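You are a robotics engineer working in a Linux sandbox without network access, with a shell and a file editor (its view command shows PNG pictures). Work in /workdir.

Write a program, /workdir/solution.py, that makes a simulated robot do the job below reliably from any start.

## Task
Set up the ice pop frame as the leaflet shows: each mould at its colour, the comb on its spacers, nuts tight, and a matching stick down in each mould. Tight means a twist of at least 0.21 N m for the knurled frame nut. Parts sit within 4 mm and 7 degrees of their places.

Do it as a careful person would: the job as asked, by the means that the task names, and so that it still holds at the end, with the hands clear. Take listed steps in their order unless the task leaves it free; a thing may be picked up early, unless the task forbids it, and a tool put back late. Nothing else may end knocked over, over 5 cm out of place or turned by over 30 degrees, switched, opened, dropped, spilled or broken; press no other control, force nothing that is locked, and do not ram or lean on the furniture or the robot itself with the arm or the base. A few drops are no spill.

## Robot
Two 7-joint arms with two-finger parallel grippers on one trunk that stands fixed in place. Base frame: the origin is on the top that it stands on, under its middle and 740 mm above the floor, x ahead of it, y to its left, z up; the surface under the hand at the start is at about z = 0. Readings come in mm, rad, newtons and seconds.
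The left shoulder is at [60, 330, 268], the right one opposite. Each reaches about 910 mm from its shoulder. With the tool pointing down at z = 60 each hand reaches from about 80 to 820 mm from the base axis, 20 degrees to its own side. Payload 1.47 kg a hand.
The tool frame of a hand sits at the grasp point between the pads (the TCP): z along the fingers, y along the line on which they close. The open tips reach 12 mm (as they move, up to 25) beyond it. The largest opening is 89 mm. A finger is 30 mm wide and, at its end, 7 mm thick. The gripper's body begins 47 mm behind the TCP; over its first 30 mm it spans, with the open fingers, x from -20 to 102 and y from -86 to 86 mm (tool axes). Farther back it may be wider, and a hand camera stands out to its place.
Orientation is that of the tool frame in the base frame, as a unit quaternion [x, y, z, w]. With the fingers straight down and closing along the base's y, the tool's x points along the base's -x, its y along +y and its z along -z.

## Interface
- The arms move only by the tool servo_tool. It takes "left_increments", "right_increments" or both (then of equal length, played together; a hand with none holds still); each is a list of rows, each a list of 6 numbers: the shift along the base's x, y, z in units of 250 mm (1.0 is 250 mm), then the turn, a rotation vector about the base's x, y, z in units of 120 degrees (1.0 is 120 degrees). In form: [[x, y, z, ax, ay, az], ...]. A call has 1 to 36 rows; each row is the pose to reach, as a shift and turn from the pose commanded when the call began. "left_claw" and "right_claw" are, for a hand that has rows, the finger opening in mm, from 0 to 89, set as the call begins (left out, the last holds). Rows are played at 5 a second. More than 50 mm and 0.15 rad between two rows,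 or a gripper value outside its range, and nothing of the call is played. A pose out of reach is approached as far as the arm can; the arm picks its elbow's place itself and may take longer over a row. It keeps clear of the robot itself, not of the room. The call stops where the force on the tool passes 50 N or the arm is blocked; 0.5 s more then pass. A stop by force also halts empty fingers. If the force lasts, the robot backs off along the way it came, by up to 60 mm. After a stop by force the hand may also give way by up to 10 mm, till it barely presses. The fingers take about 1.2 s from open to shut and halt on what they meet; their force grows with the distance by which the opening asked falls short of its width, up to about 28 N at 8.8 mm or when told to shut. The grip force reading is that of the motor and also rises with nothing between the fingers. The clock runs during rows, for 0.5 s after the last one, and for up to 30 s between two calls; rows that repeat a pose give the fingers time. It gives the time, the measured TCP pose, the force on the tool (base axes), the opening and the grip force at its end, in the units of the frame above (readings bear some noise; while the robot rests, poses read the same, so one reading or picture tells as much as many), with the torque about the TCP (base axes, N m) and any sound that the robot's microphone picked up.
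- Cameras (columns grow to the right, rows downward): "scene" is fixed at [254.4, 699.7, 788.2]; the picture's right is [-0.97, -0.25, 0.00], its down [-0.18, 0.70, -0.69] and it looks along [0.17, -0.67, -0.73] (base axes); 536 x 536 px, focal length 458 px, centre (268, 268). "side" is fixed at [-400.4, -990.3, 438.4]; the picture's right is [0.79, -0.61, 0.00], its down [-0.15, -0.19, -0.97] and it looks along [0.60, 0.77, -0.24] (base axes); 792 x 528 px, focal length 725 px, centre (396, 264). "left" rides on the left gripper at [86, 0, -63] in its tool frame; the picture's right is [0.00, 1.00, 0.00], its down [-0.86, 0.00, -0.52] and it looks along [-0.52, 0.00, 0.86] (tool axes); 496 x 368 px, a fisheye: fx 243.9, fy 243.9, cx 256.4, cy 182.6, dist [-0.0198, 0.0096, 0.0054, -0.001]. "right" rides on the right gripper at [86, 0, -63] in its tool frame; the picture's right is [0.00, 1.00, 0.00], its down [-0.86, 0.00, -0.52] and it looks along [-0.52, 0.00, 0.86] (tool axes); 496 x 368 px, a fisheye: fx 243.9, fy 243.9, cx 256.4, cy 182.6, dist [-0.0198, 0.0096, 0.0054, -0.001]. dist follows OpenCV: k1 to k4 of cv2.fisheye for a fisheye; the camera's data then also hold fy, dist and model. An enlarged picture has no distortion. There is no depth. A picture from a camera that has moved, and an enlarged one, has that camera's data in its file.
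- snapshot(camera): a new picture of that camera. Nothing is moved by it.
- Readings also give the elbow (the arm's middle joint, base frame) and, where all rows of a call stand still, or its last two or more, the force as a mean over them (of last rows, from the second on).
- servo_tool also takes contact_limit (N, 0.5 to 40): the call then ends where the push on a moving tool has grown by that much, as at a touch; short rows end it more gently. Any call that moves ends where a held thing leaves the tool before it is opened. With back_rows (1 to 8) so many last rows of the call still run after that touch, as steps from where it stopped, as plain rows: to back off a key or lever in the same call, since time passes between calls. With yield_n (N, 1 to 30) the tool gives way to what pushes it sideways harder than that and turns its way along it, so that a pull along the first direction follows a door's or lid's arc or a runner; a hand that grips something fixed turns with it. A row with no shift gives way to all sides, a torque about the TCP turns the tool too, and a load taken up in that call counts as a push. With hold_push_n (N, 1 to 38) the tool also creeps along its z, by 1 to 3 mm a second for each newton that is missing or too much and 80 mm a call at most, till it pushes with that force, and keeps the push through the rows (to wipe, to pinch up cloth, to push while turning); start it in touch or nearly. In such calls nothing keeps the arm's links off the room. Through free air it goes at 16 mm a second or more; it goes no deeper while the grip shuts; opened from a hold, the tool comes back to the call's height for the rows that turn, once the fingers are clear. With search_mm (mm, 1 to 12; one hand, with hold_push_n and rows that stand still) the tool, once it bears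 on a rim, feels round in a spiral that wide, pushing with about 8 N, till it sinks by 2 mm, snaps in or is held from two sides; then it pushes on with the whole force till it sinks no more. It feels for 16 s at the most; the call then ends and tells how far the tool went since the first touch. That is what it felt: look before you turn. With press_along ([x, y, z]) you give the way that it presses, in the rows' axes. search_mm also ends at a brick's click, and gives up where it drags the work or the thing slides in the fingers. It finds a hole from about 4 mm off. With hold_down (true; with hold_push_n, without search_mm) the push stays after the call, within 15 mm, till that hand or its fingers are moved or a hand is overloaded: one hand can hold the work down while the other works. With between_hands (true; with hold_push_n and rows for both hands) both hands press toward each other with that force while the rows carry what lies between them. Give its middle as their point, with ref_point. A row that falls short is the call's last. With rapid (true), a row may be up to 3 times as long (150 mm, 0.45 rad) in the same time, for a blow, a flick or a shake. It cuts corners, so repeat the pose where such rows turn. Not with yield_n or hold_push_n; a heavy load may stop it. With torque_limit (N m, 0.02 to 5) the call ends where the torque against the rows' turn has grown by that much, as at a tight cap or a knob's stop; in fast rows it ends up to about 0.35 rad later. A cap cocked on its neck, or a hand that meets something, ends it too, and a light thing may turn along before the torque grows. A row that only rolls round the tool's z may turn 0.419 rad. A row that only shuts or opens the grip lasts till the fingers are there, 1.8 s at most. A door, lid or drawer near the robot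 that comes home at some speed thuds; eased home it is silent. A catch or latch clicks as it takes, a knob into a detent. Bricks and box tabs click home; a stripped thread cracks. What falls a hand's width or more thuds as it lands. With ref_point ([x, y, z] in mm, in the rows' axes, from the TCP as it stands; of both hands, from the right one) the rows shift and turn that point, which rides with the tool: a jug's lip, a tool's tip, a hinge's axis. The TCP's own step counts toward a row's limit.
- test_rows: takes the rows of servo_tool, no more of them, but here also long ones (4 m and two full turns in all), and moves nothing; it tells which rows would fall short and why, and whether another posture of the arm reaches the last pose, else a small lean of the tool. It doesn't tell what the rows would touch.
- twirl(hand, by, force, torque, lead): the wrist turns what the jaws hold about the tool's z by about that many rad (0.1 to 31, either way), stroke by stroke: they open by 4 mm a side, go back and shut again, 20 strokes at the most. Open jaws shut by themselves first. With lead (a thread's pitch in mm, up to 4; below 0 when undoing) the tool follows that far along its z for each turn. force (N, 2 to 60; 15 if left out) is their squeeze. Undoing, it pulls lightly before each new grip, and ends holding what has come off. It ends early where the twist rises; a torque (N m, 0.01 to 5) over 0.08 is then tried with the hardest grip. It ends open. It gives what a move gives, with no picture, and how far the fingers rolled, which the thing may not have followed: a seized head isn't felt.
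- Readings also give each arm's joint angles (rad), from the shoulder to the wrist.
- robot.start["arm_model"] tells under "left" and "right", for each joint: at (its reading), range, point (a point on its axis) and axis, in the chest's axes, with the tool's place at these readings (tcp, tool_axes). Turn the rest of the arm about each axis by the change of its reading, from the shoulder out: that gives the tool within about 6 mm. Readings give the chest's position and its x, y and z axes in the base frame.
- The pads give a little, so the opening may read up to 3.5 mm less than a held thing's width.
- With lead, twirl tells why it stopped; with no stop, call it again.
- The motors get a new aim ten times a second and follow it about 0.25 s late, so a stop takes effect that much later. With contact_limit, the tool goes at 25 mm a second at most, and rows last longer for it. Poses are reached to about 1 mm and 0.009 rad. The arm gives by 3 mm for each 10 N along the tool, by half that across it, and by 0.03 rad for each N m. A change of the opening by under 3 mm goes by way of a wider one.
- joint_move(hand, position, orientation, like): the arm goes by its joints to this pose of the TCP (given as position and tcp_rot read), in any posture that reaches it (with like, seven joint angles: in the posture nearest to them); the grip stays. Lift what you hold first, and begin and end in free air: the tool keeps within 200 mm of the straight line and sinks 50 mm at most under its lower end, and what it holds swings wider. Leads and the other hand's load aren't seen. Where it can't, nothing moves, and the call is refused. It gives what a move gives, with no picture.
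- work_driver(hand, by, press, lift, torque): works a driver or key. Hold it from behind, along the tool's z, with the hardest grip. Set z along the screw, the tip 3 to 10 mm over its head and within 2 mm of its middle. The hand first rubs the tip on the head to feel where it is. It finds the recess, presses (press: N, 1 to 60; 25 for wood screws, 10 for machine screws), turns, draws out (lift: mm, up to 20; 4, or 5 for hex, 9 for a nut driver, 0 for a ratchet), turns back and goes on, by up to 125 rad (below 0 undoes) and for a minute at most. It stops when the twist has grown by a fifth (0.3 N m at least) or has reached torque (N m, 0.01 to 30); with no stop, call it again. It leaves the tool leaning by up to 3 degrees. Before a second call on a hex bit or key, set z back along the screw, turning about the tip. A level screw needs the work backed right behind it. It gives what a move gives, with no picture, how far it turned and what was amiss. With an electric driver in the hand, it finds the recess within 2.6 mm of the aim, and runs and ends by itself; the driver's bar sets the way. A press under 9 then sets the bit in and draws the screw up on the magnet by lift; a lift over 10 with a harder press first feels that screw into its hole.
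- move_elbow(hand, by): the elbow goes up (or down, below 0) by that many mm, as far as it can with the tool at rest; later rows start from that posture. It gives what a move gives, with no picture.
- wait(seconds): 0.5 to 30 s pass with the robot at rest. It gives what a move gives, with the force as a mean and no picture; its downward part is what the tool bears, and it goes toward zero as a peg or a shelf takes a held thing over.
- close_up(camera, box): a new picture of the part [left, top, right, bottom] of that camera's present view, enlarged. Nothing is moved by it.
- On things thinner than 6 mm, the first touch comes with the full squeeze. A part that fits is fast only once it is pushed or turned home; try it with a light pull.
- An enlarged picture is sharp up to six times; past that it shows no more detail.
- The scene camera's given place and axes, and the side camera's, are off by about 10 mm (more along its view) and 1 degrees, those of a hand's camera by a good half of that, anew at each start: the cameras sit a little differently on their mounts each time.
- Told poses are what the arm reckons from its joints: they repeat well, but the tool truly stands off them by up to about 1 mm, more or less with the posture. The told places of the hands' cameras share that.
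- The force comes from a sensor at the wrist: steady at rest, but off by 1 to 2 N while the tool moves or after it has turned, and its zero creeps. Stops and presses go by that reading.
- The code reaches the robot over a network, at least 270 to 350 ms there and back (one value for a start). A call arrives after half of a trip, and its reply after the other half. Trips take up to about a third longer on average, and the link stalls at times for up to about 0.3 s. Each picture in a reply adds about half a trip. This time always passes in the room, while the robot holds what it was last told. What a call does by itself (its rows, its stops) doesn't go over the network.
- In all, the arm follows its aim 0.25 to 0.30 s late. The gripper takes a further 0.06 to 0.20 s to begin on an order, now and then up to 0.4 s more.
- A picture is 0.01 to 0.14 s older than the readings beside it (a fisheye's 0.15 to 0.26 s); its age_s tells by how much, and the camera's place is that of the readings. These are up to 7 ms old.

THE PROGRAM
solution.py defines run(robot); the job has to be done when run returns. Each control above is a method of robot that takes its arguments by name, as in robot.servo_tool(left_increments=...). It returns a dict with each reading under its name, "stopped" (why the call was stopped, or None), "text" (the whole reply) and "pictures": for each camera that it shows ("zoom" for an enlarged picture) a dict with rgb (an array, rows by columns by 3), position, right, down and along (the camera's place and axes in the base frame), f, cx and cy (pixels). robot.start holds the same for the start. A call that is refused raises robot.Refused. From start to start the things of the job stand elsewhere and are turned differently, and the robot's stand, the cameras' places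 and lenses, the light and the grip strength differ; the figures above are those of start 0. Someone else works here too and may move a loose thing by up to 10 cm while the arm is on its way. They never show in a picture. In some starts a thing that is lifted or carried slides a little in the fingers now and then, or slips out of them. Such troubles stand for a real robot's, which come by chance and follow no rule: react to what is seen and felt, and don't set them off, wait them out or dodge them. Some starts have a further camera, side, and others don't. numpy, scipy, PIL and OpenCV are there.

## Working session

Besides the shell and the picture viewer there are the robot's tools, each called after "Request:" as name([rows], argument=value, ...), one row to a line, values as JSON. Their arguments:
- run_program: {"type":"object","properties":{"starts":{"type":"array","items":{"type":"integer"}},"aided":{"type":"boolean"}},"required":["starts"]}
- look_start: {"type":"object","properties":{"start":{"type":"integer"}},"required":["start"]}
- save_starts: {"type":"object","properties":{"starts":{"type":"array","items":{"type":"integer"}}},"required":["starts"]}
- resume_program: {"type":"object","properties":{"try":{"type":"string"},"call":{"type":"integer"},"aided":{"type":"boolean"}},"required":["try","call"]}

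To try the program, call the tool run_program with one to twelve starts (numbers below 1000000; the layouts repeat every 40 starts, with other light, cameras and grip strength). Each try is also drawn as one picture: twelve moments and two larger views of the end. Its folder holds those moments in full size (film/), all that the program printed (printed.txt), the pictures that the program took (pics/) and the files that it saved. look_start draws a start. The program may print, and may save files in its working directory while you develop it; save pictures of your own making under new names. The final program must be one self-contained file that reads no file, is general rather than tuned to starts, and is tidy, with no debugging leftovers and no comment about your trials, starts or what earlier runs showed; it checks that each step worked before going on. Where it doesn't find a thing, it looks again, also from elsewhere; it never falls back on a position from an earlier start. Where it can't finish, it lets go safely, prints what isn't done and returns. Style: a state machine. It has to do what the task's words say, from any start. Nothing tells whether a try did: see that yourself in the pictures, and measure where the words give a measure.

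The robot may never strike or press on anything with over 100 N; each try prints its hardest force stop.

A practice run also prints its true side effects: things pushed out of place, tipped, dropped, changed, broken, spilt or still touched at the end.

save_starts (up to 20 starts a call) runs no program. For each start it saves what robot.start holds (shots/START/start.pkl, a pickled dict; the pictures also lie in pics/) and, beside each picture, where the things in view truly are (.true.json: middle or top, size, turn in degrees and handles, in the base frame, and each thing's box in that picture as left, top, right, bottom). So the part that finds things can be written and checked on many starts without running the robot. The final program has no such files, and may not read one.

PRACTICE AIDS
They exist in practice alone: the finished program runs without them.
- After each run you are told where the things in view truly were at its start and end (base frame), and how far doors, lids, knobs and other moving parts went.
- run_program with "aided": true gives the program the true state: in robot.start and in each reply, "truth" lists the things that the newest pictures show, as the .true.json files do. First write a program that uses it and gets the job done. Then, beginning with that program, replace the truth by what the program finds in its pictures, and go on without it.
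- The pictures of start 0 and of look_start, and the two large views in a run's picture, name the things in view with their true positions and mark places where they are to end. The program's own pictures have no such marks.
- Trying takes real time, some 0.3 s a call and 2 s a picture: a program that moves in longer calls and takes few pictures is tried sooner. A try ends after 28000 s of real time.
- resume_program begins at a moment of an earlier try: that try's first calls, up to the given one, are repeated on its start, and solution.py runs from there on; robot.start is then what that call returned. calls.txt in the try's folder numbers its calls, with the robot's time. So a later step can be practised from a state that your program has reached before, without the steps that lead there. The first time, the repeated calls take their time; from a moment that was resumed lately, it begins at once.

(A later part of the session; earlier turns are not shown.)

Request:
run_program(starts=[55,83,107,112,86,49,59,62,79,65,76,77])

```text
start 55: the program ran to its end; ended at 981 s after 419 calls; force stops 0; side effects: none; picture: runs/024_start55/film.png
truly, at the start (base frame, mm): ice pop frame middle [276.0, -76.0, 65.0], turned -87.0 degrees; orange pop mould middle [273.0, 224.0, 50.0], turned -92.0 degrees; pink pop mould middle [185.0, 167.0, 50.0], turned -92.0 degrees; green pop mould middle [291.0, 415.0, 42.0], turned -81.0 degrees; orange pop mould middle [187.0, 226.0, 50.0], turned -92.0 degrees; green pop mould middle [271.0, 164.0, 50.0], turned -92.0 degrees; pink pop mould middle [361.0, 221.0, 42.0], turned -56.0 degrees; orange pop stick middle [232.0, -449.0, 62.0], turned -107.0 degrees; pink pop stick middle [303.0, -421.0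, 62.0], turned -107.0 degrees; green pop stick middle [289.0, -467.0, 62.0], turned -107.0 degrees; orange pop stick middle [318.0, -375.0, 62.0], turned -107.0 degrees; green pop stick middle [260.0, -357.0, 62.0], turned -107.0 degrees; pink pop stick middle [246.0, -403.0, 62.0], turned -107.0 degrees; stick comb middle [158.0, -76.0, 6.0], turned -85.0 degrees; spacer middle [-21.0, 89.0, 11.0], turned -106.0 degrees; spacer middle [149.0, -319.0, 11.0], turned 63.0 degrees
truly, at the end (base frame, mm): ice pop frame middle [276.0, -76.0, 65.0], turned -87.0 degrees; orange pop mould middle [278.0, -100.0, 52.0], turned -87.0 degrees; pink pop mould middle [282.0, -196.0, 52.0], turned -87.0 degrees; green pop mould middle [275.0, -53.0, 52.0], turned -87.0 degrees; orange pop mould middle [270.0, 43.0, 52.0], turned -87.0 degrees; green pop mould middle [280.0, -148.0, 52.0], turned -87.0 degrees; pink pop mould middle [273.0, -4.0, 52.0], turned -87.0 degrees; orange pop stick middle [278.0, -101.0, 96.0], turned -87.0 degrees; pink pop stick middle [283.0, -197.0, 96.0], turned -87.0 degrees; green pop stick middle [280.0, -148.0, 96.0], turned -87.0 degrees; orange pop stick middle [271.0, 43.0, 96.0], turned -87.0 degrees; green pop stick middle [276.0, -53.0, 96.0], turned -87.0 degrees; pink pop stick middle [274.0, -5.0, 96.0], turned -86.0 degrees; stick comb middle [277.0, -77.0, 108.0], turned -87.0 degrees; spacer middle [268.0, 93.0, 91.0], turned -36.0 degrees; spacer middle [285.0, -246.0, 91.0], turned 35.0 degrees
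The frame is set up.
t 980.6 calls 419

start 83: the program ran to its end; ended at 1095 s after 502 calls; force stops 0; side effects: none; picture: runs/024_start83/film.png
truly, at the start (base frame, mm): ice pop frame middle [354.0, 170.0, 65.0], turned -90.0 degrees; orange pop mould middle [582.0, 463.0, 13.0], turned -17.0 degrees; pink pop mould middle [412.0, 461.0, 50.0], turned -100.0 degrees; green pop mould middle [432.0, 579.0, 50.0], turned -100.0 degrees; orange pop mould middle [422.0, 520.0, 50.0], turned -100.0 degrees; green pop mould middle [451.0, 287.0, 42.0], turned 43.0 degrees; pink pop mould middle [638.0, 601.0, 13.0], turned -147.0 degrees; orange pop stick middle [401.0, -204.0, 62.0], turned -92.0 degrees; pink pop stick middle [462.0, -158.0, 62.0], turned -92.0 degrees; green pop stick middle [461.0, -206.0, 62.0], turned -92.0 degrees; orange pop stick middle [464.0, -110.0, 62.0], turned -92.0 degrees; green pop stick middle [404.0, -108.0, 62.0], turned -92.0 degrees; pink pop stick middle [402.0, -156.0, 62.0], turned -92.0 degrees; stick comb middle [187.0, 141.0, 6.0], turned -99.0 degrees; spacer middle [201.0, 417.0, 11.0], turned 30.0 degrees; spacer middle [326.0, -77.0, 11.0], turned 117.0 degrees
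truly, at the end (base frame, mm): ice pop frame middle [354.0, 170.0, 65.0], turned -90.0 degrees; orange pop mould middle [355.0, 146.0, 52.0], turned -90.0 degrees; pink pop mould middle [354.0, 51.0, 52.0], turned -90.0 degrees; green pop mould middle [355.0, 194.0, 52.0], turned -90.0 degrees; orange pop mould middle [356.0, 290.0, 52.0], turned -90.0 degrees; green pop mould middle [355.0, 98.0, 52.0], turned 90.0 degrees; pink pop mould middle [355.0, 242.0, 52.0], turned -90.0 degrees; orange pop stick middle [356.0, 146.0, 96.0], turned -89.0 degrees; pink pop stick middle [355.0, 50.0, 96.0], turned -89.0 degrees; green pop stick middle [355.0, 98.0, 96.0], turned -88.0 degrees; orange pop stick middle [356.0, 290.0, 96.0], turned -90.0 degrees; green pop stick middle [356.0, 194.0, 96.0], turned -90.0 degrees; pink pop stick middle [356.0, 242.0, 96.0], turned -91.0 degrees; stick comb middle [355.0, 170.0, 108.0], turned -90.0 degrees; spacer middle [355.0, 340.0, 91.0], turned 65.0 degrees; spacer middle [355.0, 0.0, 91.0], turned 98.0 degrees
Trouble in 'grip': servo_tool was refused: row 2 steps farther than a row can; nothing moved
Trouble in 'check': the orange stick isn't where it was put
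Trouble in 'check': the pink stick isn't where it was put
Trouble in 'check': the pink stick isn't where it was put
The frame is set up.
t 1094.4 calls 502

start 107: the program ran to its end; ended at 392 s after 161 calls; force stops 0; side effects: none; picture: runs/024_start107/film.png
truly, at the start (base frame, mm): ice pop frame middle [304.0, -38.0, 65.0], turned -96.0 degrees; orange pop mould middle [353.0, 285.0, 50.0], turned -90.0 degrees; pink pop mould middle [267.0, 225.0, 50.0], turned -90.0 degrees; green pop mould middle [226.0, 439.0, 42.0], turned 92.0 degrees; orange pop mould middle [182.0, 273.0, 13.0], turned 12.0 degrees; green pop mould middle [353.0, 225.0, 50.0], turned -90.0 degrees; pink pop mould middle [432.0, 276.0, 42.0], turned -151.0 degrees; orange pop stick middle [324.0, -434.0, 62.0], turned -65.0 degrees; pink pop stick middle [359.0, -365.0, 62.0], turned -65.0 degrees; green pop stick middle [379.0, -409.0, 62.0], turned -65.0 degrees; orange pop stick middle [339.0, -322.0, 62.0], turned -65.0 degrees; green pop stick middle [284.0, -347.0, 62.0], turned -65.0 degrees; pink pop stick middle [304.0, -390.0, 62.0], turned -65.0 degrees; stick comb middle [164.0, -23.0, 6.0], turned -98.0 degrees; spacer middle [28.0, 128.0, 11.0], turned 100.0 degrees; spacer middle [67.0, -230.0, 11.0], turned -161.0 degrees
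truly, at the end (base frame, mm): ice pop frame middle [304.0, -38.0, 65.0], turned -96.0 degrees; orange pop mould middle [318.0, 81.0, 52.0], turned -97.0 degrees; pink pop mould middle [267.0, 225.0, 50.0], turned -90.0 degrees; green pop mould middle [226.0, 439.0, 42.0], turned 92.0 degrees; orange pop mould middle [182.0, 273.0, 13.0], turned 12.0 degrees; green pop mould middle [353.0, 225.0, 50.0], turned -90.0 degrees; pink pop mould middle [432.0, 276.0, 42.0], turned -151.0 degrees; orange pop stick middle [324.0, -434.0, 62.0], turned -65.0 degrees; pink pop stick middle [359.0, -365.0, 62.0], turned -65.0 degrees; green pop stick middle [379.0, -409.0, 62.0], turned -65.0 degrees; orange pop stick middle [339.0, -322.0, 62.0], turned -65.0 degrees; green pop stick middle [284.0, -347.0, 62.0], turned -65.0 degrees; pink pop stick middle [304.0, -390.0, 62.0], turned -65.0 degrees; stick comb middle [164.0, -23.0, 6.0], turned -98.0 degrees; spacer middle [28.0, 128.0, 11.0], turned 100.0 degrees; spacer middle [67.0, -230.0, 11.0], turned -161.0 degrees
Not done: orange mould at +24 mm, pink mould at -72 mm, pink mould at +120 mm, green mould at -24 mm
t 391.4 calls 161

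start 112: the program ran to its end; ended at 963 s after 416 calls; force stops 0; side effects: none; picture: runs/024_start112/film.png
truly, at the start (base frame, mm): ice pop frame middle [372.0, -41.0, 65.0], turned -88.0 degrees; orange pop mould middle [403.0, 285.0, 50.0], turned -90.0 degrees; pink pop mould middle [317.0, 172.0, 44.0], turned 104.0 degrees; green pop mould middle [391.0, 462.0, 42.0], turned 155.0 degrees; orange pop mould middle [317.0, 285.0, 50.0], turned -90.0 degrees; green pop mould middle [509.0, 177.0, 42.0], turned 97.0 degrees; pink pop mould middle [518.0, 350.0, 42.0], turned -156.0 degrees; orange pop stick middle [293.0, -385.0, 62.0], turned -103.0 degrees; pink pop stick middle [362.0, -352.0, 62.0], turned -103.0 degrees; green pop stick middle [351.0, -399.0, 62.0], turned -103.0 degrees; orange pop stick middle [373.0, -306.0, 62.0], turned -103.0 degrees; green pop stick middle [315.0, -292.0, 62.0], turned -103.0 degrees; pink pop stick middle [304.0, -339.0, 62.0], turned -103.0 degrees; stick comb middle [193.0, -14.0, 6.0], turned -90.0 degrees; spacer middle [284.0, 100.0, 11.0], turned -78.0 degrees; spacer middle [267.0, -190.0, 11.0], turned -161.0 degrees
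truly, at the end (base frame, mm): ice pop frame middle [372.0, -41.0, 65.0], turned -88.0 degrees; orange pop mould middle [374.0, -65.0, 52.0], turned -88.0 degrees; pink pop mould middle [376.0, -161.0, 52.0], turned 92.0 degrees; green pop mould middle [372.0, -18.0, 52.0], turned 92.0 degrees; orange pop mould middle [370.0, 80.0, 52.0], turned -88.0 degrees; green pop mould middle [374.0, -113.0, 52.0], turned 91.0 degrees; pink pop mould middle [371.0, 30.0, 52.0], turned -88.0 degrees; orange pop stick middle [374.0, -64.0, 96.0], turned -88.0 degrees; pink pop stick middle [377.0, -160.0, 96.0], turned -88.0 degrees; green pop stick middle [375.0, -112.0, 96.0], turned -89.0 degrees; orange pop stick middle [369.0, 80.0, 96.0], turned -88.0 degrees; green pop stick middle [373.0, -16.0, 96.0], turned -89.0 degrees; pink pop stick middle [371.0, 32.0, 96.0], turned -89.0 degrees; stick comb middle [373.0, -40.0, 108.0], turned -88.0 degrees; spacer middle [368.0, 129.0, 91.0], turned -67.0 degrees; spacer middle [378.0, -210.0, 91.0], turned -180.0 degrees
The frame is set up.
t 962.0 calls 416

start 86: the program ran to its end; ended at 979 s after 440 calls; force stops 0; side effects: none; picture: runs/024_start86/film.png
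truly, at the start (base frame, mm): ice pop frame middle [360.0, 18.0, 65.0], turned 99.0 degrees; orange pop mould middle [459.0, 346.0, 50.0], turned -124.0 degrees; pink pop mould middle [354.0, 345.0, 50.0], turned -124.0 degrees; green pop mould middle [161.0, 434.0, 42.0], turned 153.0 degrees; orange pop mould middle [388.0, 394.0, 50.0], turned -124.0 degrees; green pop mould middle [387.0, 249.0, 37.0], turned -111.0 degrees; pink pop mould middle [493.0, 395.0, 50.0], turned -124.0 degrees; orange pop stick middle [373.0, -345.0, 62.0], turned -81.0 degrees; pink pop stick middle [425.0, -287.0, 62.0], turned -81.0 degrees; green pop stick middle [432.0, -335.0, 62.0], turned -81.0 degrees; orange pop stick middle [417.0, -240.0, 62.0], turned -81.0 degrees; green pop stick middle [357.0, -250.0, 62.0], turned -81.0 degrees; pink pop stick middle [365.0, -297.0, 62.0], turned -81.0 degrees; stick comb middle [224.0, -25.0, 6.0], turned 92.0 degrees; spacer middle [158.0, 115.0, 11.0], turned -71.0 degrees; spacer middle [242.0, -284.0, 11.0], turned 92.0 degrees
truly, at the end (base frame, mm): ice pop frame middle [360.0, 18.0, 65.0], turned 99.0 degrees; orange pop mould middle [378.0, -101.0, 52.0], turned -81.0 degrees; pink pop mould middle [370.0, -54.0, 52.0], turned -81.0 degrees; green pop mould middle [347.0, 88.0, 52.0], turned 99.0 degrees; orange pop mould middle [355.0, 41.0, 52.0], turned -81.0 degrees; green pop mould middle [363.0, -6.0, 52.0], turned -81.0 degrees; pink pop mould middle [340.0, 136.0, 52.0], turned -81.0 degrees; orange pop stick middle [378.0, -100.0, 96.0], turned -80.0 degrees; pink pop stick middle [370.0, -52.0, 96.0], turned -81.0 degrees; green pop stick middle [362.0, -5.0, 96.0], turned -80.0 degrees; orange pop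 stick middle [355.0, 42.0, 96.0], turned -81.0 degrees; green pop stick middle [347.0, 89.0, 96.0], turned -82.0 degrees; pink pop stick middle [339.0, 138.0, 96.0], turned -81.0 degrees; stick comb middle [359.0, 19.0, 108.0], turned 99.0 degrees; spacer middle [331.0, 186.0, 91.0], turned -52.0 degrees; spacer middle [386.0, -150.0, 91.0], turned 116.0 degrees
The frame is set up.
t 978.7 calls 440

start 49: the program ran to its end; ended at 1006 s after 453 calls; force stops 0; side effects: none; picture: runs/024_start49/film.png
truly, at the start (base frame, mm): ice pop frame middle [395.0, 35.0, 65.0], turned -83.0 degrees; orange pop mould middle [403.0, 335.0, 50.0], turned -90.0 degrees; pink pop mould middle [201.0, 223.0, 13.0], turned 13.0 degrees; green pop mould middle [317.0, 395.0, 50.0], turned -90.0 degrees; orange pop mould middle [317.0, 335.0, 50.0], turned -90.0 degrees; green pop mould middle [403.0, 275.0, 50.0], turned -90.0 degrees; pink pop mould middle [503.0, 372.0, 42.0], turned 34.0 degrees; orange pop stick middle [356.0, -347.0, 62.0], turned -115.0 degrees; pink pop stick middle [431.0, -330.0, 62.0], turned -115.0 degrees; green pop stick middle [410.0, -373.0, 62.0], turned -115.0 degrees; orange pop stick middle [451.0, -286.0, 62.0], turned -115.0 degrees; green pop stick middle [397.0, -261.0, 62.0], turned -115.0 degrees; pink pop stick middle [377.0, -304.0, 62.0], turned -115.0 degrees; stick comb middle [231.0, 11.0, 6.0], turned -93.0 degrees; spacer middle [47.0, 159.0, 11.0], turned -70.0 degrees; spacer middle [87.0, -52.0, 11.0], turned 87.0 degrees
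truly, at the end (base frame, mm): ice pop frame middle [395.0, 35.0, 65.0], turned -83.0 degrees; orange pop mould middle [398.0, 11.0, 52.0], turned -83.0 degrees; pink pop mould middle [411.0, -84.0, 52.0], turned -83.0 degrees; green pop mould middle [392.0, 58.0, 52.0], turned -83.0 degrees; orange pop mould middle [381.0, 154.0, 52.0], turned -83.0 degrees; green pop mould middle [405.0, -36.0, 52.0], turned -83.0 degrees; pink pop mould middle [387.0, 106.0, 52.0], turned 97.0 degrees; orange pop stick middle [398.0, 12.0, 96.0], turned -84.0 degrees; pink pop stick middle [411.0, -83.0, 96.0], turned -82.0 degrees; green pop stick middle [405.0, -35.0, 96.0], turned -83.0 degrees; orange pop stick middle [381.0, 154.0, 96.0], turned -83.0 degrees; green pop stick middle [393.0, 60.0, 96.0], turned -83.0 degrees; pink pop stick middle [387.0, 108.0, 96.0], turned -82.0 degrees; stick comb middle [396.0, 36.0, 108.0], turned -83.0 degrees; spacer middle [375.0, 204.0, 91.0], turned -131.0 degrees; spacer middle [417.0, -134.0, 91.0], turned 113.0 degrees
The frame is set up.
t 1005.4 calls 453

start 59: the program ran to its end; ended at 1062 s after 458 calls; force stops 0; side effects: none; picture: runs/024_start59/film.png
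truly, at the start (base frame, mm): ice pop frame middle [332.0, -18.0, 65.0], turned -91.0 degrees; orange pop mould middle [592.0, 318.0, 42.0], turned -89.0 degrees; pink pop mould middle [317.0, 225.0, 50.0], turned -90.0 degrees; green pop mould middle [280.0, 437.0, 42.0], turned -101.0 degrees; orange pop mould middle [317.0, 285.0, 50.0], turned -90.0 degrees; green pop mould middle [403.0, 225.0, 50.0], turned -90.0 degrees; pink pop mould middle [348.0, 449.0, 13.0], turned 111.0 degrees; orange pop stick middle [328.0, -358.0, 62.0], turned -100.0 degrees; pink pop stick middle [395.0, -322.0, 62.0], turned -100.0 degrees; green pop stick middle [387.0, -369.0, 62.0], turned -100.0 degrees; orange pop stick middle [404.0, -275.0, 62.0], turned -100.0 degrees; green pop stick middle [345.0, -264.0, 62.0], turned -100.0 degrees; pink pop stick middle [336.0, -311.0, 62.0], turned -100.0 degrees; stick comb middle [224.0, -19.0, 6.0], turned -84.0 degrees; spacer middle [123.0, 105.0, 11.0], turned 51.0 degrees; spacer middle [153.0, -235.0, 11.0], turned 169.0 degrees
truly, at the end (base frame, mm): ice pop frame middle [332.0, -17.0, 65.0], turned -91.0 degrees; orange pop mould middle [335.0, 102.0, 52.0], turned -91.0 degrees; pink pop mould middle [331.0, -137.0, 52.0], turned -91.0 degrees; green pop mould middle [334.0, 6.0, 52.0], turned -91.0 degrees; orange pop mould middle [333.0, -42.0, 52.0], turned -91.0 degrees; green pop mould middle [333.0, -90.0, 52.0], turned -91.0 degrees; pink pop mould middle [335.0, 54.0, 52.0], turned 89.0 degrees; orange pop stick middle [333.0, -41.0, 96.0], turned -91.0 degrees; pink pop stick middle [332.0, -136.0, 96.0], turned -91.0 degrees; green pop stick middle [333.0, -88.0, 96.0], turned -91.0 degrees; orange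 pop stick middle [336.0, 103.0, 96.0], turned -92.0 degrees; green pop stick middle [334.0, 7.0, 96.0], turned -91.0 degrees; pink pop stick middle [335.0, 55.0, 96.0], turned -92.0 degrees; stick comb middle [333.0, -17.0, 108.0], turned -91.0 degrees; spacer middle [336.0, 153.0, 91.0], turned 18.0 degrees; spacer middle [330.0, -187.0, 91.0], turned -163.0 degrees
Trouble in 'carry': the orange mould slipped out of the fingers
Trouble in 'carry': the left hand would fall short
The frame is set up.
t 1061.6 calls 458

start 62: the program ran to its end; ended at 958 s after 431 calls; force stops 0; side effects: none; picture: runs/024_start62/film.png
truly, at the start (base frame, mm): ice pop frame middle [295.0, -71.0, 65.0], turned -89.0 degrees; orange pop mould middle [469.0, 163.0, 42.0], turned -85.0 degrees; pink pop mould middle [245.0, 178.0, 50.0], turned -89.0 degrees; green pop mould middle [243.0, 298.0, 50.0], turned -89.0 degrees; orange pop mould middle [244.0, 238.0, 50.0], turned -89.0 degrees; green pop mould middle [438.0, 86.0, 42.0], turned -77.0 degrees; pink pop mould middle [485.0, 229.0, 42.0], turned -71.0 degrees; orange pop stick middle [230.0, -417.0, 62.0], turned -110.0 degrees; pink pop stick middle [303.0, -393.0, 62.0], turned -110.0 degrees; green pop stick middle [286.0, -438.0, 62.0], turned -110.0 degrees; orange pop stick middle [319.0, -348.0, 62.0], turned -110.0 degrees; green pop stick middle [263.0, -327.0, 62.0], turned -110.0 degrees; pink pop stick middle [246.0, -372.0, 62.0], turned -110.0 degrees; stick comb middle [170.0, -62.0, 6.0], turned -90.0 degrees; spacer middle [148.0, 186.0, 11.0], turned -47.0 degrees; spacer middle [22.0, -243.0, 11.0], turned 129.0 degrees
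truly, at the end (base frame, mm): ice pop frame middle [295.0, -71.0, 65.0], turned -89.0 degrees; orange pop mould middle [297.0, -95.0, 52.0], turned -89.0 degrees; pink pop mould middle [299.0, -191.0, 52.0], turned -89.0 degrees; green pop mould middle [295.0, -46.0, 52.0], turned -89.0 degrees; orange pop mould middle [293.0, 50.0, 52.0], turned -89.0 degrees; green pop mould middle [298.0, -143.0, 52.0], turned -89.0 degrees; pink pop mould middle [295.0, 1.0, 52.0], turned -89.0 degrees; orange pop stick middle [297.0, -94.0, 96.0], turned -88.0 degrees; pink pop stick middle [300.0, -190.0, 96.0], turned -88.0 degrees; green pop stick middle [298.0, -142.0, 96.0], turned -88.0 degrees; orange pop stick middle [293.0, 50.0, 96.0], turned -89.0 degrees; green pop stick middle [296.0, -47.0, 96.0], turned -89.0 degrees; pink pop stick middle [295.0, 2.0, 96.0], turned -89.0 degrees; stick comb middle [296.0, -70.0, 108.0], turned -89.0 degrees; spacer middle [292.0, 99.0, 91.0], turned -71.0 degrees; spacer middle [300.0, -242.0, 91.0], turned 165.0 degrees
Trouble in 'inspect': the yellow nut isn't in its seat
The frame is set up.
t 957.7 calls 431

start 79: the program ran to its end; ended at 943 s after 411 calls; force stops 0; side effects: none; picture: runs/024_start79/film.png
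truly, at the start (base frame, mm): ice pop frame middle [399.0, -231.0, 65.0], turned -102.0 degrees; orange pop mould middle [391.0, 96.0, 50.0], turned -75.0 degrees; pink pop mould middle [323.0, 16.0, 50.0], turned -75.0 degrees; green pop mould middle [292.0, 132.0, 50.0], turned -75.0 degrees; orange pop mould middle [308.0, 74.0, 50.0], turned -75.0 degrees; green pop mould middle [406.0, 38.0, 50.0], turned -75.0 degrees; pink pop mould middle [375.0, 154.0, 50.0], turned -75.0 degrees; orange pop stick middle [272.0, -588.0, 62.0], turned -94.0 degrees; pink pop stick middle [335.0, -544.0, 62.0], turned -94.0 degrees; green pop stick middle [332.0, -592.0, 62.0], turned -94.0 degrees; orange pop stick middle [338.0, -496.0, 62.0], turned -94.0 degrees; green pop stick middle [278.0, -492.0, 62.0], turned -94.0 degrees; pink pop stick middle [275.0, -540.0, 62.0], turned -94.0 degrees; stick comb middle [239.0, -250.0, 6.0], turned -87.0 degrees; spacer middle [108.0, -103.0, 11.0], turned 126.0 degrees; spacer middle [118.0, -412.0, 11.0], turned 115.0 degrees
truly, at the end (base frame, mm): ice pop frame middle [399.0, -231.0, 65.0], turned -102.0 degrees; orange pop mould middle [425.0, -115.0, 52.0], turned -102.0 degrees; pink pop mould middle [376.0, -350.0, 52.0], turned -101.0 degrees; green pop mould middle [406.0, -209.0, 52.0], turned -101.0 degrees; orange pop mould middle [396.0, -256.0, 52.0], turned -102.0 degrees; green pop mould middle [386.0, -303.0, 52.0], turned -101.0 degrees; pink pop mould middle [415.0, -162.0, 52.0], turned -102.0 degrees; orange pop stick middle [396.0, -255.0, 96.0], turned -101.0 degrees; pink pop stick middle [415.0, -162.0, 96.0], turned -102.0 degrees; green pop stick middle [386.0, -302.0, 96.0], turned -102.0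 degrees; orange pop stick middle [425.0, -115.0, 96.0], turned -102.0 degrees; green pop stick middle [406.0, -208.0, 96.0], turned -102.0 degrees; pink pop stick middle [377.0, -349.0, 96.0], turned -102.0 degrees; stick comb middle [400.0, -231.0, 108.0], turned -102.0 degrees; spacer middle [434.0, -64.0, 91.0], turned 71.0 degrees; spacer middle [366.0, -397.0, 91.0], turned 121.0 degrees
The frame is set up.
t 942.2 calls 411

start 65: the program ran to its end; ended at 131 s after 42 calls; force stops 0; side effects: none; picture: runs/024_start65/film.png
truly, at the start (base frame, mm): ice pop frame middle [391.0, 133.0, 65.0], turned -144.0 degrees; orange pop mould middle [644.0, 323.0, 50.0], turned -143.0 degrees; pink pop mould middle [544.0, 355.0, 50.0], turned -143.0 degrees; green pop mould middle [627.0, 589.0, 42.0], turned 165.0 degrees; orange pop mould middle [592.0, 391.0, 50.0], turned -143.0 degrees; green pop mould middle [596.0, 286.0, 50.0], turned -143.0 degrees; pink pop mould middle [743.0, 449.0, 42.0], turned -138.0 degrees; orange pop stick middle [135.0, -156.0, 62.0], turned -121.0 degrees; pink pop stick middle [211.0, -146.0, 62.0], turned -121.0 degrees; green pop stick middle [186.0, -187.0, 62.0], turned -121.0 degrees; orange pop stick middle [236.0, -105.0, 62.0], turned -121.0 degrees; green pop stick middle [185.0, -74.0, 62.0], turned -121.0 degrees; pink pop stick middle [160.0, -115.0, 62.0], turned -121.0 degrees; stick comb middle [285.0, 235.0, 6.0], turned 53.0 degrees; spacer middle [314.0, 426.0, 11.0], turned 173.0 degrees; spacer middle [103.0, 176.0, 11.0], turned -136.0 degrees
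truly, at the end (base frame, mm): ice pop frame middle [391.0, 133.0, 65.0], turned -144.0 degrees; orange pop mould middle [644.0, 323.0, 50.0], turned -143.0 degrees; pink pop mould middle [544.0, 355.0, 50.0], turned -143.0 degrees; green pop mould middle [627.0, 589.0, 42.0], turned 165.0 degrees; orange pop mould middle [592.0, 391.0, 50.0], turned -143.0 degrees; green pop mould middle [596.0, 286.0, 50.0], turned -143.0 degrees; pink pop mould middle [743.0, 449.0, 42.0], turned -138.0 degrees; orange pop stick middle [135.0, -156.0, 62.0], turned -121.0 degrees; pink pop stick middle [211.0, -146.0, 62.0], turned -121.0 degrees; green pop stick middle [186.0, -187.0, 62.0], turned -121.0 degrees; orange pop stick middle [236.0, -105.0, 62.0], turned -121.0 degrees; green pop stick middle [185.0, -74.0, 62.0], turned -121.0 degrees; pink pop stick middle [160.0, -115.0, 62.0], turned -121.0 degrees; stick comb middle [285.0, 235.0, 6.0], turned 53.0 degrees; spacer middle [314.0, 426.0, 11.0], turned 173.0 degrees; spacer middle [103.0, 176.0, 11.0], turned -136.0 degrees
Not done: orange mould at -120 mm, orange mould at +24 mm, pink mould at -72 mm, pink mould at +120 
t 130.8 calls 42

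start 76: the program ran to its end; ended at 945 s after 428 calls; force stops 0; side effects: none; picture: runs/024_start76/film.png
truly, at the start (base frame, mm): ice pop frame middle [407.0, 138.0, 65.0], turned -141.0 degrees; orange pop mould middle [628.0, 341.0, 50.0], turned -135.0 degrees; pink pop mould middle [525.0, 359.0, 50.0], turned -135.0 degrees; green pop mould middle [563.0, 531.0, 42.0], turned 31.0 degrees; orange pop mould middle [567.0, 402.0, 50.0], turned -135.0 degrees; green pop mould middle [585.0, 298.0, 50.0], turned -135.0 degrees; pink pop mould middle [766.0, 424.0, 42.0], turned -91.0 degrees; orange pop stick middle [138.0, -127.0, 62.0], turned -105.0 degrees; pink pop stick middle [209.0, -96.0, 62.0], turned -105.0 degrees; green pop stick middle [196.0, -142.0, 62.0], turned -105.0 degrees; orange pop stick middle [221.0, -50.0, 62.0], turned -105.0 degrees; green pop stick middle [163.0, -34.0, 62.0], turned -105.0 degrees; pink pop stick middle [151.0, -80.0, 62.0], turned -105.0 degrees; stick comb middle [306.0, 211.0, 6.0], turned -139.0 degrees; spacer middle [355.0, 402.0, 11.0], turned -170.0 degrees; spacer middle [79.0, 53.0, 11.0], turned 65.0 degrees
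truly, at the end (base frame, mm): ice pop frame middle [407.0, 138.0, 65.0], turned -141.0 degrees; orange pop mould middle [502.0, 212.0, 52.0], turned -141.0 degrees; pink pop mould middle [315.0, 62.0, 52.0], turned -142.0 degrees; green pop mould middle [427.0, 152.0, 52.0], turned 39.0 degrees; orange pop mould middle [389.0, 122.0, 52.0], turned -142.0 degrees; green pop mould middle [352.0, 93.0, 52.0], turned -141.0 degrees; pink pop mould middle [464.0, 182.0, 52.0], turned -141.0 degrees; orange pop stick middle [390.0, 122.0, 96.0], turned -141.0 degrees; pink pop stick middle [465.0, 182.0, 96.0], turned -142.0 degrees; green pop stick middle [353.0, 92.0, 96.0], turned -141.0 degrees; orange pop stick middle [503.0, 212.0, 96.0], turned -142.0 degrees; green pop stick middle [428.0, 152.0, 96.0], turned -142.0 degrees; pink pop stick middle [315.0, 62.0, 96.0], turned -141.0 degrees; stick comb middle [408.0, 137.0, 108.0], turned -141.0 degrees; spacer middle [540.0, 243.0, 91.0], turned -139.0 degrees; spacer middle [275.0, 31.0, 91.0], turned 43.0 degrees
The frame is set up.
t 944.1 calls 428

start 77: the program ran to its end; ended at 1071 s after 415 calls; force stops 0; side effects: none; picture: runs/024_start77/film.png
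truly, at the start (base frame, mm): ice pop frame middle [314.0, -63.0, 65.0], turned -89.0 degrees; orange pop mould middle [397.0, 253.0, 50.0], turned -88.0 degrees; pink pop mould middle [313.0, 191.0, 50.0], turned -88.0 degrees; green pop mould middle [191.0, 342.0, 13.0], turned 174.0 degrees; orange pop mould middle [311.0, 251.0, 50.0], turned -88.0 degrees; green pop mould middle [399.0, 193.0, 50.0], turned -88.0 degrees; pink pop mould middle [497.0, 367.0, 13.0], turned 21.0 degrees; orange pop stick middle [315.0, -480.0, 62.0], turned -63.0 degrees; pink pop stick middle [347.0, -410.0, 62.0], turned -63.0 degrees; green pop stick middle [369.0, -453.0, 62.0], turned -63.0 degrees; orange pop stick middle [326.0, -367.0, 62.0], turned -63.0 degrees; green pop stick middle [272.0, -394.0, 62.0], turned -63.0 degrees; pink pop stick middle [294.0, -437.0, 62.0], turned -63.0 degrees; stick comb middle [217.0, -74.0, 6.0], turned -87.0 degrees; spacer middle [133.0, 11.0, 11.0], turned -70.0 degrees; spacer middle [154.0, -271.0, 11.0], turned -129.0 degrees
truly, at the end (base frame, mm): ice pop frame middle [313.0, -63.0, 65.0], turned -89.0 degrees; orange pop mould middle [312.0, 57.0, 52.0], turned -89.0 degrees; pink pop mould middle [315.0, -183.0, 52.0], turned -89.0 degrees; green pop mould middle [314.0, -39.0, 52.0], turned 91.0 degrees; orange pop mould middle [314.0, -86.0, 52.0], turned -89.0 degrees; green pop mould middle [315.0, -135.0, 52.0], turned -89.0 degrees; pink pop mould middle [313.0, 9.0, 52.0], turned -89.0 degrees; orange pop stick middle [315.0, -480.0, 62.0], turned -63.0 degrees; pink pop stick middle [347.0, -410.0, 62.0], turned -63.0 degrees; green pop stick middle [369.0, -453.0, 62.0], turned -63.0 degrees; orange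 pop stick middle [326.0, -367.0, 62.0], turned -63.0 degrees; green pop stick middle [272.0, -394.0, 62.0], turned -63.0 degrees; pink pop stick middle [294.0, -437.0, 62.0], turned -63.0 degrees; stick comb middle [314.0, -63.0, 108.0], turned -89.0 degrees; spacer middle [312.0, 108.0, 91.0], turned -65.0 degrees; spacer middle [316.0, -233.0, 91.0], turned -141.0 degrees
Not done: yellow nut at +170 mm, orange stick at -120 mm, orange stick at +24 mm, pink stick at -72 
t 1070.9 calls 415
```

```bash
cd /workdir && ls runs | tail -30 && for s in 107 65 77; do echo "=== $s"; tail -40 runs/024_start$s/notes.txt | cut -c1-220; done
```

```text
020_start4
021_start0
021_start15
021_start3
021_start33
022_start42
022_start43
022_start45
022_start46
022_start47
022_start50
022_start52
022_start54
022_start56
022_start61
022_start67
022_start72
023_start0
024_start107
024_start112
024_start49
024_start55
024_start59
024_start62
024_start65
024_start76
024_start77
024_start79
024_start83
024_start86
=== 107
 49   113 survey cpu 39 (305.2 -37.0 0.0|-0.0 0.0 -96.2) (-2.0 1.6 3.7|-0.3 0.6 0.1) (1.1 -1.0 -4.7|-0.5 -0.2 0.4) missing 0 [] []
 49   113 == orange mould (352.9 285.6 8.0|0.0 -0.0 90.1) left w56/70 p0 r0 cost 1.1 -> orange mould at -120 mm cpu 0.2
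 53   120     refit orange mould [0.2 0.2 -0.0|-0.0 -0.0 -0.1] 0.89
 55   126   grip 56.1 [-0.2 -0.1  0.4]
 64   137     load [0.5 0.1 6.1|0.6 -0.5 -0.1] 0.84 598
 64   137     frame True [0.2 -0.6 -0.4|0.0 0.0 -0.0] 0.83 829
 65   144   lower [-0.1 0.1 -0.6|0.0 0.1 -0.3] [-0.2  0.   0.3] [ 0.   -0.02  0.01]
 68   147     frame True [-0.1 0.1 -0.0|0.0 0.0 -0.0] 0.98 458
 68   147     refit orange mould [-0.3 -0.4 0.4|-0.2 0.2 -0.6] 1.01
 68   147 == orange mould (222.8 283.1 9.5|-0.0 84.7 -167.8) left w56/63 p-110 r10 cost 39.4 -> (28.2 -175.0 9.5|0.0 84.7 180.0) cpu 0.9
 71   153 TROUBLE travel the left hand would fall short
 71   153 == orange mould (222.8 283.1 9.5|-0.0 84.7 -167.8) right w56/63 p-110 r10 cost 46.8 -> (-55.5 -175.0 9.5|0.0 84.7 0.0) cpu 1.3
 80   180 TROUBLE travel the right hand would fall short
 80   180 == orange mould (222.8 283.1 9.5|-0.0 84.7 -167.8) left w56/63 p110 r-10 cost 50.0 -> (28.2 -175.0 9.5|0.0 84.7 180.0) cpu 1.0
 90   204 TROUBLE travel the left hand would fall short
 90   204 == orange mould (222.8 283.1 9.5|-0.0 84.7 -167.8) right w56/63 p110 r-10 cost 55.8 -> (-55.5 -175.0 9.5|0.0 84.7 0.0) cpu 1.2
 97   221 TROUBLE travel the right hand would fall short
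 97   221 == orange mould (222.8 283.1 9.5|-0.0 84.7 -167.8) left w56/63 p-110 r10 cost 67.2 -> (28.2 -175.0 9.5|0.0 84.7 180.0) cpu 1.3
104   240 TROUBLE travel the left hand would fall short
104   240 == orange mould (222.8 283.1 9.5|-0.0 84.7 -167.8) right w56/63 p-110 r10 cost 72.8 -> (-55.5 -175.0 9.5|0.0 84.7 0.0) cpu 1.0
108   250 TROUBLE travel the right hand would fall short
108   250 == orange mould (222.8 283.1 9.5|-0.0 84.7 -167.8) left w56/63 p110 r-10 cost 75.8 -> (28.2 -175.0 9.5|0.0 84.7 180.0) cpu 1.0
115   266 TROUBLE travel the left hand would fall short
115   266 == orange mould (222.8 283.1 9.5|-0.0 84.7 -167.8) right w56/63 p110 r-10 cost 81.4 -> (-55.5 -175.0 9.5|0.0 84.7 0.0) cpu 1.1
123   290 TROUBLE travel the right hand would fall short
123   290 == orange mould (222.8 283.1 9.5|-0.0 84.7 -167.8) left w56/63 p-110 r10 cost 93.4 -> (28.2 -175.0 9.5|0.0 84.7 180.0) cpu 1.2
131   310 TROUBLE travel the left hand would fall short
131   310 == orange mould (222.8 283.1 9.5|-0.0 84.7 -167.8) right w56/63 p-110 r10 cost 98.6 -> (-55.5 -175.0 9.5|0.0 84.7 0.0) cpu 1.1
137   329 TROUBLE travel the right hand would fall short
137   329 == orange mould (222.8 283.1 9.5|-0.0 84.7 -167.8) left w56/63 p110 r-10 cost 101.8 -> (28.2 -175.0 9.5|0.0 84.7 180.0) cpu 1.1
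146   349 TROUBLE travel the left hand would fall short
146   349 == orange mould (222.8 283.1 9.5|-0.0 84.7 -167.8) right w56/63 p110 r-10 cost 107.6 -> (-55.5 -175.0 9.5|0.0 84.7 0.0) cpu 1.1
151   363 TROUBLE travel the right hand would fall short
151   363 == orange mould (222.8 283.1 9.5|-0.0 84.7 -167.8) left w56/63 p-110 r10 cost 119.1 -> (28.2 -175.0 9.5|0.0 84.7 180.0) cpu 1.0
154   372 TROUBLE travel the left hand would fall short
154   372 == orange mould (222.8 283.1 9.5|-0.0 84.7 -167.8) right w56/63 p-110 r10 cost 124.1 -> (-55.5 -175.0 9.5|0.0 84.7 0.0) cpu 1.1
160   388 TROUBLE travel the right hand would fall short
161   391   give_up cpu 0.0
=== 65
 41    97 == orange mould (643.9 322.0 8.0|-0.0 -0.0 37.9) left w56/70 p0 r0 cost 2.6 -> orange mould at -120 mm cpu 0.1
 41    97     detour None cpu 0.1
 41    97 TROUBLE travel no free way for the left arm
 41    97 == orange mould (591.8 390.7 8.0|-0.0 -0.0 37.0) left w56/70 p0 r0 cost 3.0 -> orange mould at +24 mm cpu 0.1
 41    97     detour None cpu 0.1
 41    97 TROUBLE travel no free way for the left arm
 41    97 == orange mould (643.9 322.0 8.0|-0.0 -0.0 37.9) left w56/70 p0 r0 cost 8.6 -> orange mould at -120 mm cpu 0.2
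 41    97     detour None cpu 0.0
 41    97 TROUBLE travel no free way for the left arm
 41    97 == orange mould (591.8 390.7 8.0|-0.0 -0.0 37.0) left w56/70 p0 r0 cost 9.0 -> orange mould at +24 mm cpu 0.9
 41    97     detour None cpu 0.1
 41    97 TROUBLE travel no free way for the left arm
 41    97 == orange mould (591.8 390.7 8.0|-0.0 -0.0 37.0) left w32/46 p0 r0 cost 17.0 -> orange mould at +24 mm cpu 1.4
 41    97     detour None cpu 0.1
 41    97 TROUBLE travel no free way for the left arm
 41    97 == orange mould (643.9 322.0 8.0|-0.0 -0.0 37.9) left w32/46 p0 r0 cost 17.3 -> orange mould at -120 mm cpu 2.1
 41    97     detour None cpu 0.0
 41    97 TROUBLE travel no free way for the left arm
 41    97 == orange mould (591.8 390.7 8.0|-0.0 -0.0 37.0) left w32/46 p0 r0 cost 23.0 -> orange mould at +24 mm cpu 2.7
 41    97     detour None cpu 0.1
 41    97 TROUBLE travel no free way for the left arm
 41    97 == orange mould (643.9 322.0 8.0|-0.0 -0.0 37.9) left w32/46 p0 r0 cost 23.3 -> orange mould at -120 mm cpu 3.8
 41    97     detour None cpu 0.0
 41    97 TROUBLE travel no free way for the left arm
 41    97 == orange mould (643.9 322.0 8.0|-0.0 -0.0 37.9) left w56/70 p-20 r0 cost 35.2 -> orange mould at -120 mm cpu 4.7
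 41    97     detour None cpu 0.0
 41    97 TROUBLE travel no free way for the left arm
 41    97 == orange mould (591.8 390.7 8.0|-0.0 -0.0 37.0) left w56/70 p-20 r0 cost 35.7 -> orange mould at +24 mm cpu 5.0
 41    97     detour None cpu 0.1
 41    97 TROUBLE travel no free way for the left arm
 41    97 == orange mould (643.9 322.0 8.0|-0.0 -0.0 37.9) left w56/70 p20 r0 cost 41.2 -> orange mould at -120 mm cpu 4.9
 41    97     detour None cpu 0.0
 41    97 TROUBLE travel no free way for the left arm
 41    97 == orange mould (591.8 390.7 8.0|-0.0 -0.0 37.0) left w56/70 p20 r0 cost 41.7 -> orange mould at +24 mm cpu 4.8
 41    97     detour None cpu 0.0
 41    97 TROUBLE travel no free way for the left arm
 41    97 == orange mould (643.9 322.0 8.0|-0.0 -0.0 37.9) left w56/70 p-20 r0 cost 47.4 -> orange mould at -120 mm cpu 5.0
 41    97     detour None cpu 0.0
 41    97 TROUBLE travel no free way for the left arm
 42   131   give_up cpu 0.0
=== 77
369   950 stopped twirl the twist at the wrist rose to the torque asked for
369   950   tighten [-0.5 0.4 0.1|0.0 -0.0 -0.0] [ 0.1 -0.1  0.4] [0.02 0.02 0.01]
372   953     frame True [-0.1 0.1 -0.0|0.0 0.0 0.0] 0.99 125
372   953     refit yellow nut [0.2 0.1 0.1|0.4 -0.4 -0.0] 0.92
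372   953 == yellow nut (317.5 -230.8 116.9|0.0 -0.0 -168.3) right w28/42 p0 r0 cost 0.3 -> yellow nut at +170 mm cpu 0.3
375   955     refit yellow nut [-0.5 0.4 0.0|0.0 -0.0 -0.0] 0.90
376   959   grip 42.1 [0.1 0.1 0.2]
377   973 stopped twirl the twist at the wrist rose to the torque asked for
377   973   tighten [-0.5 0.4 0.1|0.0 -0.0 -0.0] [0.1 0.3 0.6] [-0.05  0.03  0.01]
380   975     frame True [-0.1 -0.2 0.1|0.0 0.0 -0.0] 0.99 125
380   975     refit yellow nut [0.1 0.2 -0.0|1.0 -0.4 0.5] 0.92
380   975 == yellow nut (317.3 -231.0 116.9|0.0 -0.0 -167.3) right w28/42 p0 r0 cost 0.3 -> yellow nut at +170 mm cpu 0.3
383   978     refit yellow nut [-0.5 0.5 0.0|0.0 -0.0 -0.0] 0.88
384   982   grip 42.1 [ 0.  -0.3  0.1]
385   996 stopped twirl the twist at the wrist rose to the torque asked for
385   996   tighten [-0.5 0.5 0.1|0.0 -0.0 -0.0] [0.  0.  0.4] [0.   0.01 0.  ]
388   998     frame True [-0.0 -0.0 0.1|0.0 0.0 -0.0] 0.99 125
388   998     refit yellow nut [-0.2 -0.3 -0.0|-1.9 1.6 -1.2] 0.91
388   998 == yellow nut (317.2 -231.1 116.9|0.0 -0.0 -168.4) right w28/42 p0 r0 cost 0.3 -> yellow nut at +170 mm cpu 0.3
391  1001     refit yellow nut [-0.4 0.5 0.0|0.0 -0.0 -0.0] 0.88
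392  1004   grip 42.1 [-0.2  0.2 -0.3]
393  1018 stopped twirl the twist at the wrist rose to the torque asked for
393  1018   tighten [-0.4 0.5 0.1|0.0 -0.0 -0.0] [ 0.2 -0.1  0.2] [0.02 0.04 0.  ]
396  1020     frame True [-0.1 0.1 0.0|0.0 0.0 -0.0] 0.99 124
396  1020     refit yellow nut [0.2 0.1 0.2|0.1 -0.0 -0.8] 0.90
396  1020 == yellow nut (317.2 -230.9 117.1|0.0 -0.0 -169.4) right w28/42 p0 r0 cost 0.3 -> yellow nut at +170 mm cpu 0.3
400  1024     refit yellow nut [-0.3 0.8 0.0|0.0 -0.0 0.0] 0.88
401  1027   grip 42.4 [ 0.1 -0.2  0.2]
402  1041 stopped twirl the twist at the wrist rose to the torque asked for
402  1041   tighten [-0.3 0.8 0.1|0.0 -0.0 0.0] [-0.3 -0.2  0.6] [ 0.04 -0.03  0.  ]
405  1044     frame True [0.0 0.2 -0.2|0.0 0.0 -0.0] 1.00 125
405  1044     refit yellow nut [0.2 0.2 0.1|1.0 -0.3 0.1] 0.90
405  1044 == yellow nut (317.2 -230.8 117.0|0.0 -0.0 -169.4) right w28/42 p0 r0 cost 0.3 -> yellow nut at +170 mm cpu 0.3
409  1047     refit yellow nut [-0.7 0.4 0.0|0.0 -0.0 0.0] 0.88
410  1051   grip 42.1 [ 0.3 -0.1  0. ]
411  1065 stopped twirl the twist at the wrist rose to the torque asked for
411  1065   tighten [-0.7 0.4 0.1|0.0 -0.0 0.0] [ 0.  -0.1  0.6] [0.01 0.01 0.  ]
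414  1067     frame True [0.2 -0.1 0.1|0.0 0.0 -0.0] 0.99 125
414  1067     refit yellow nut [-0.1 -0.2 -0.0|-1.2 0.9 -0.9] 0.89
415  1071   give_up cpu 0.0
```

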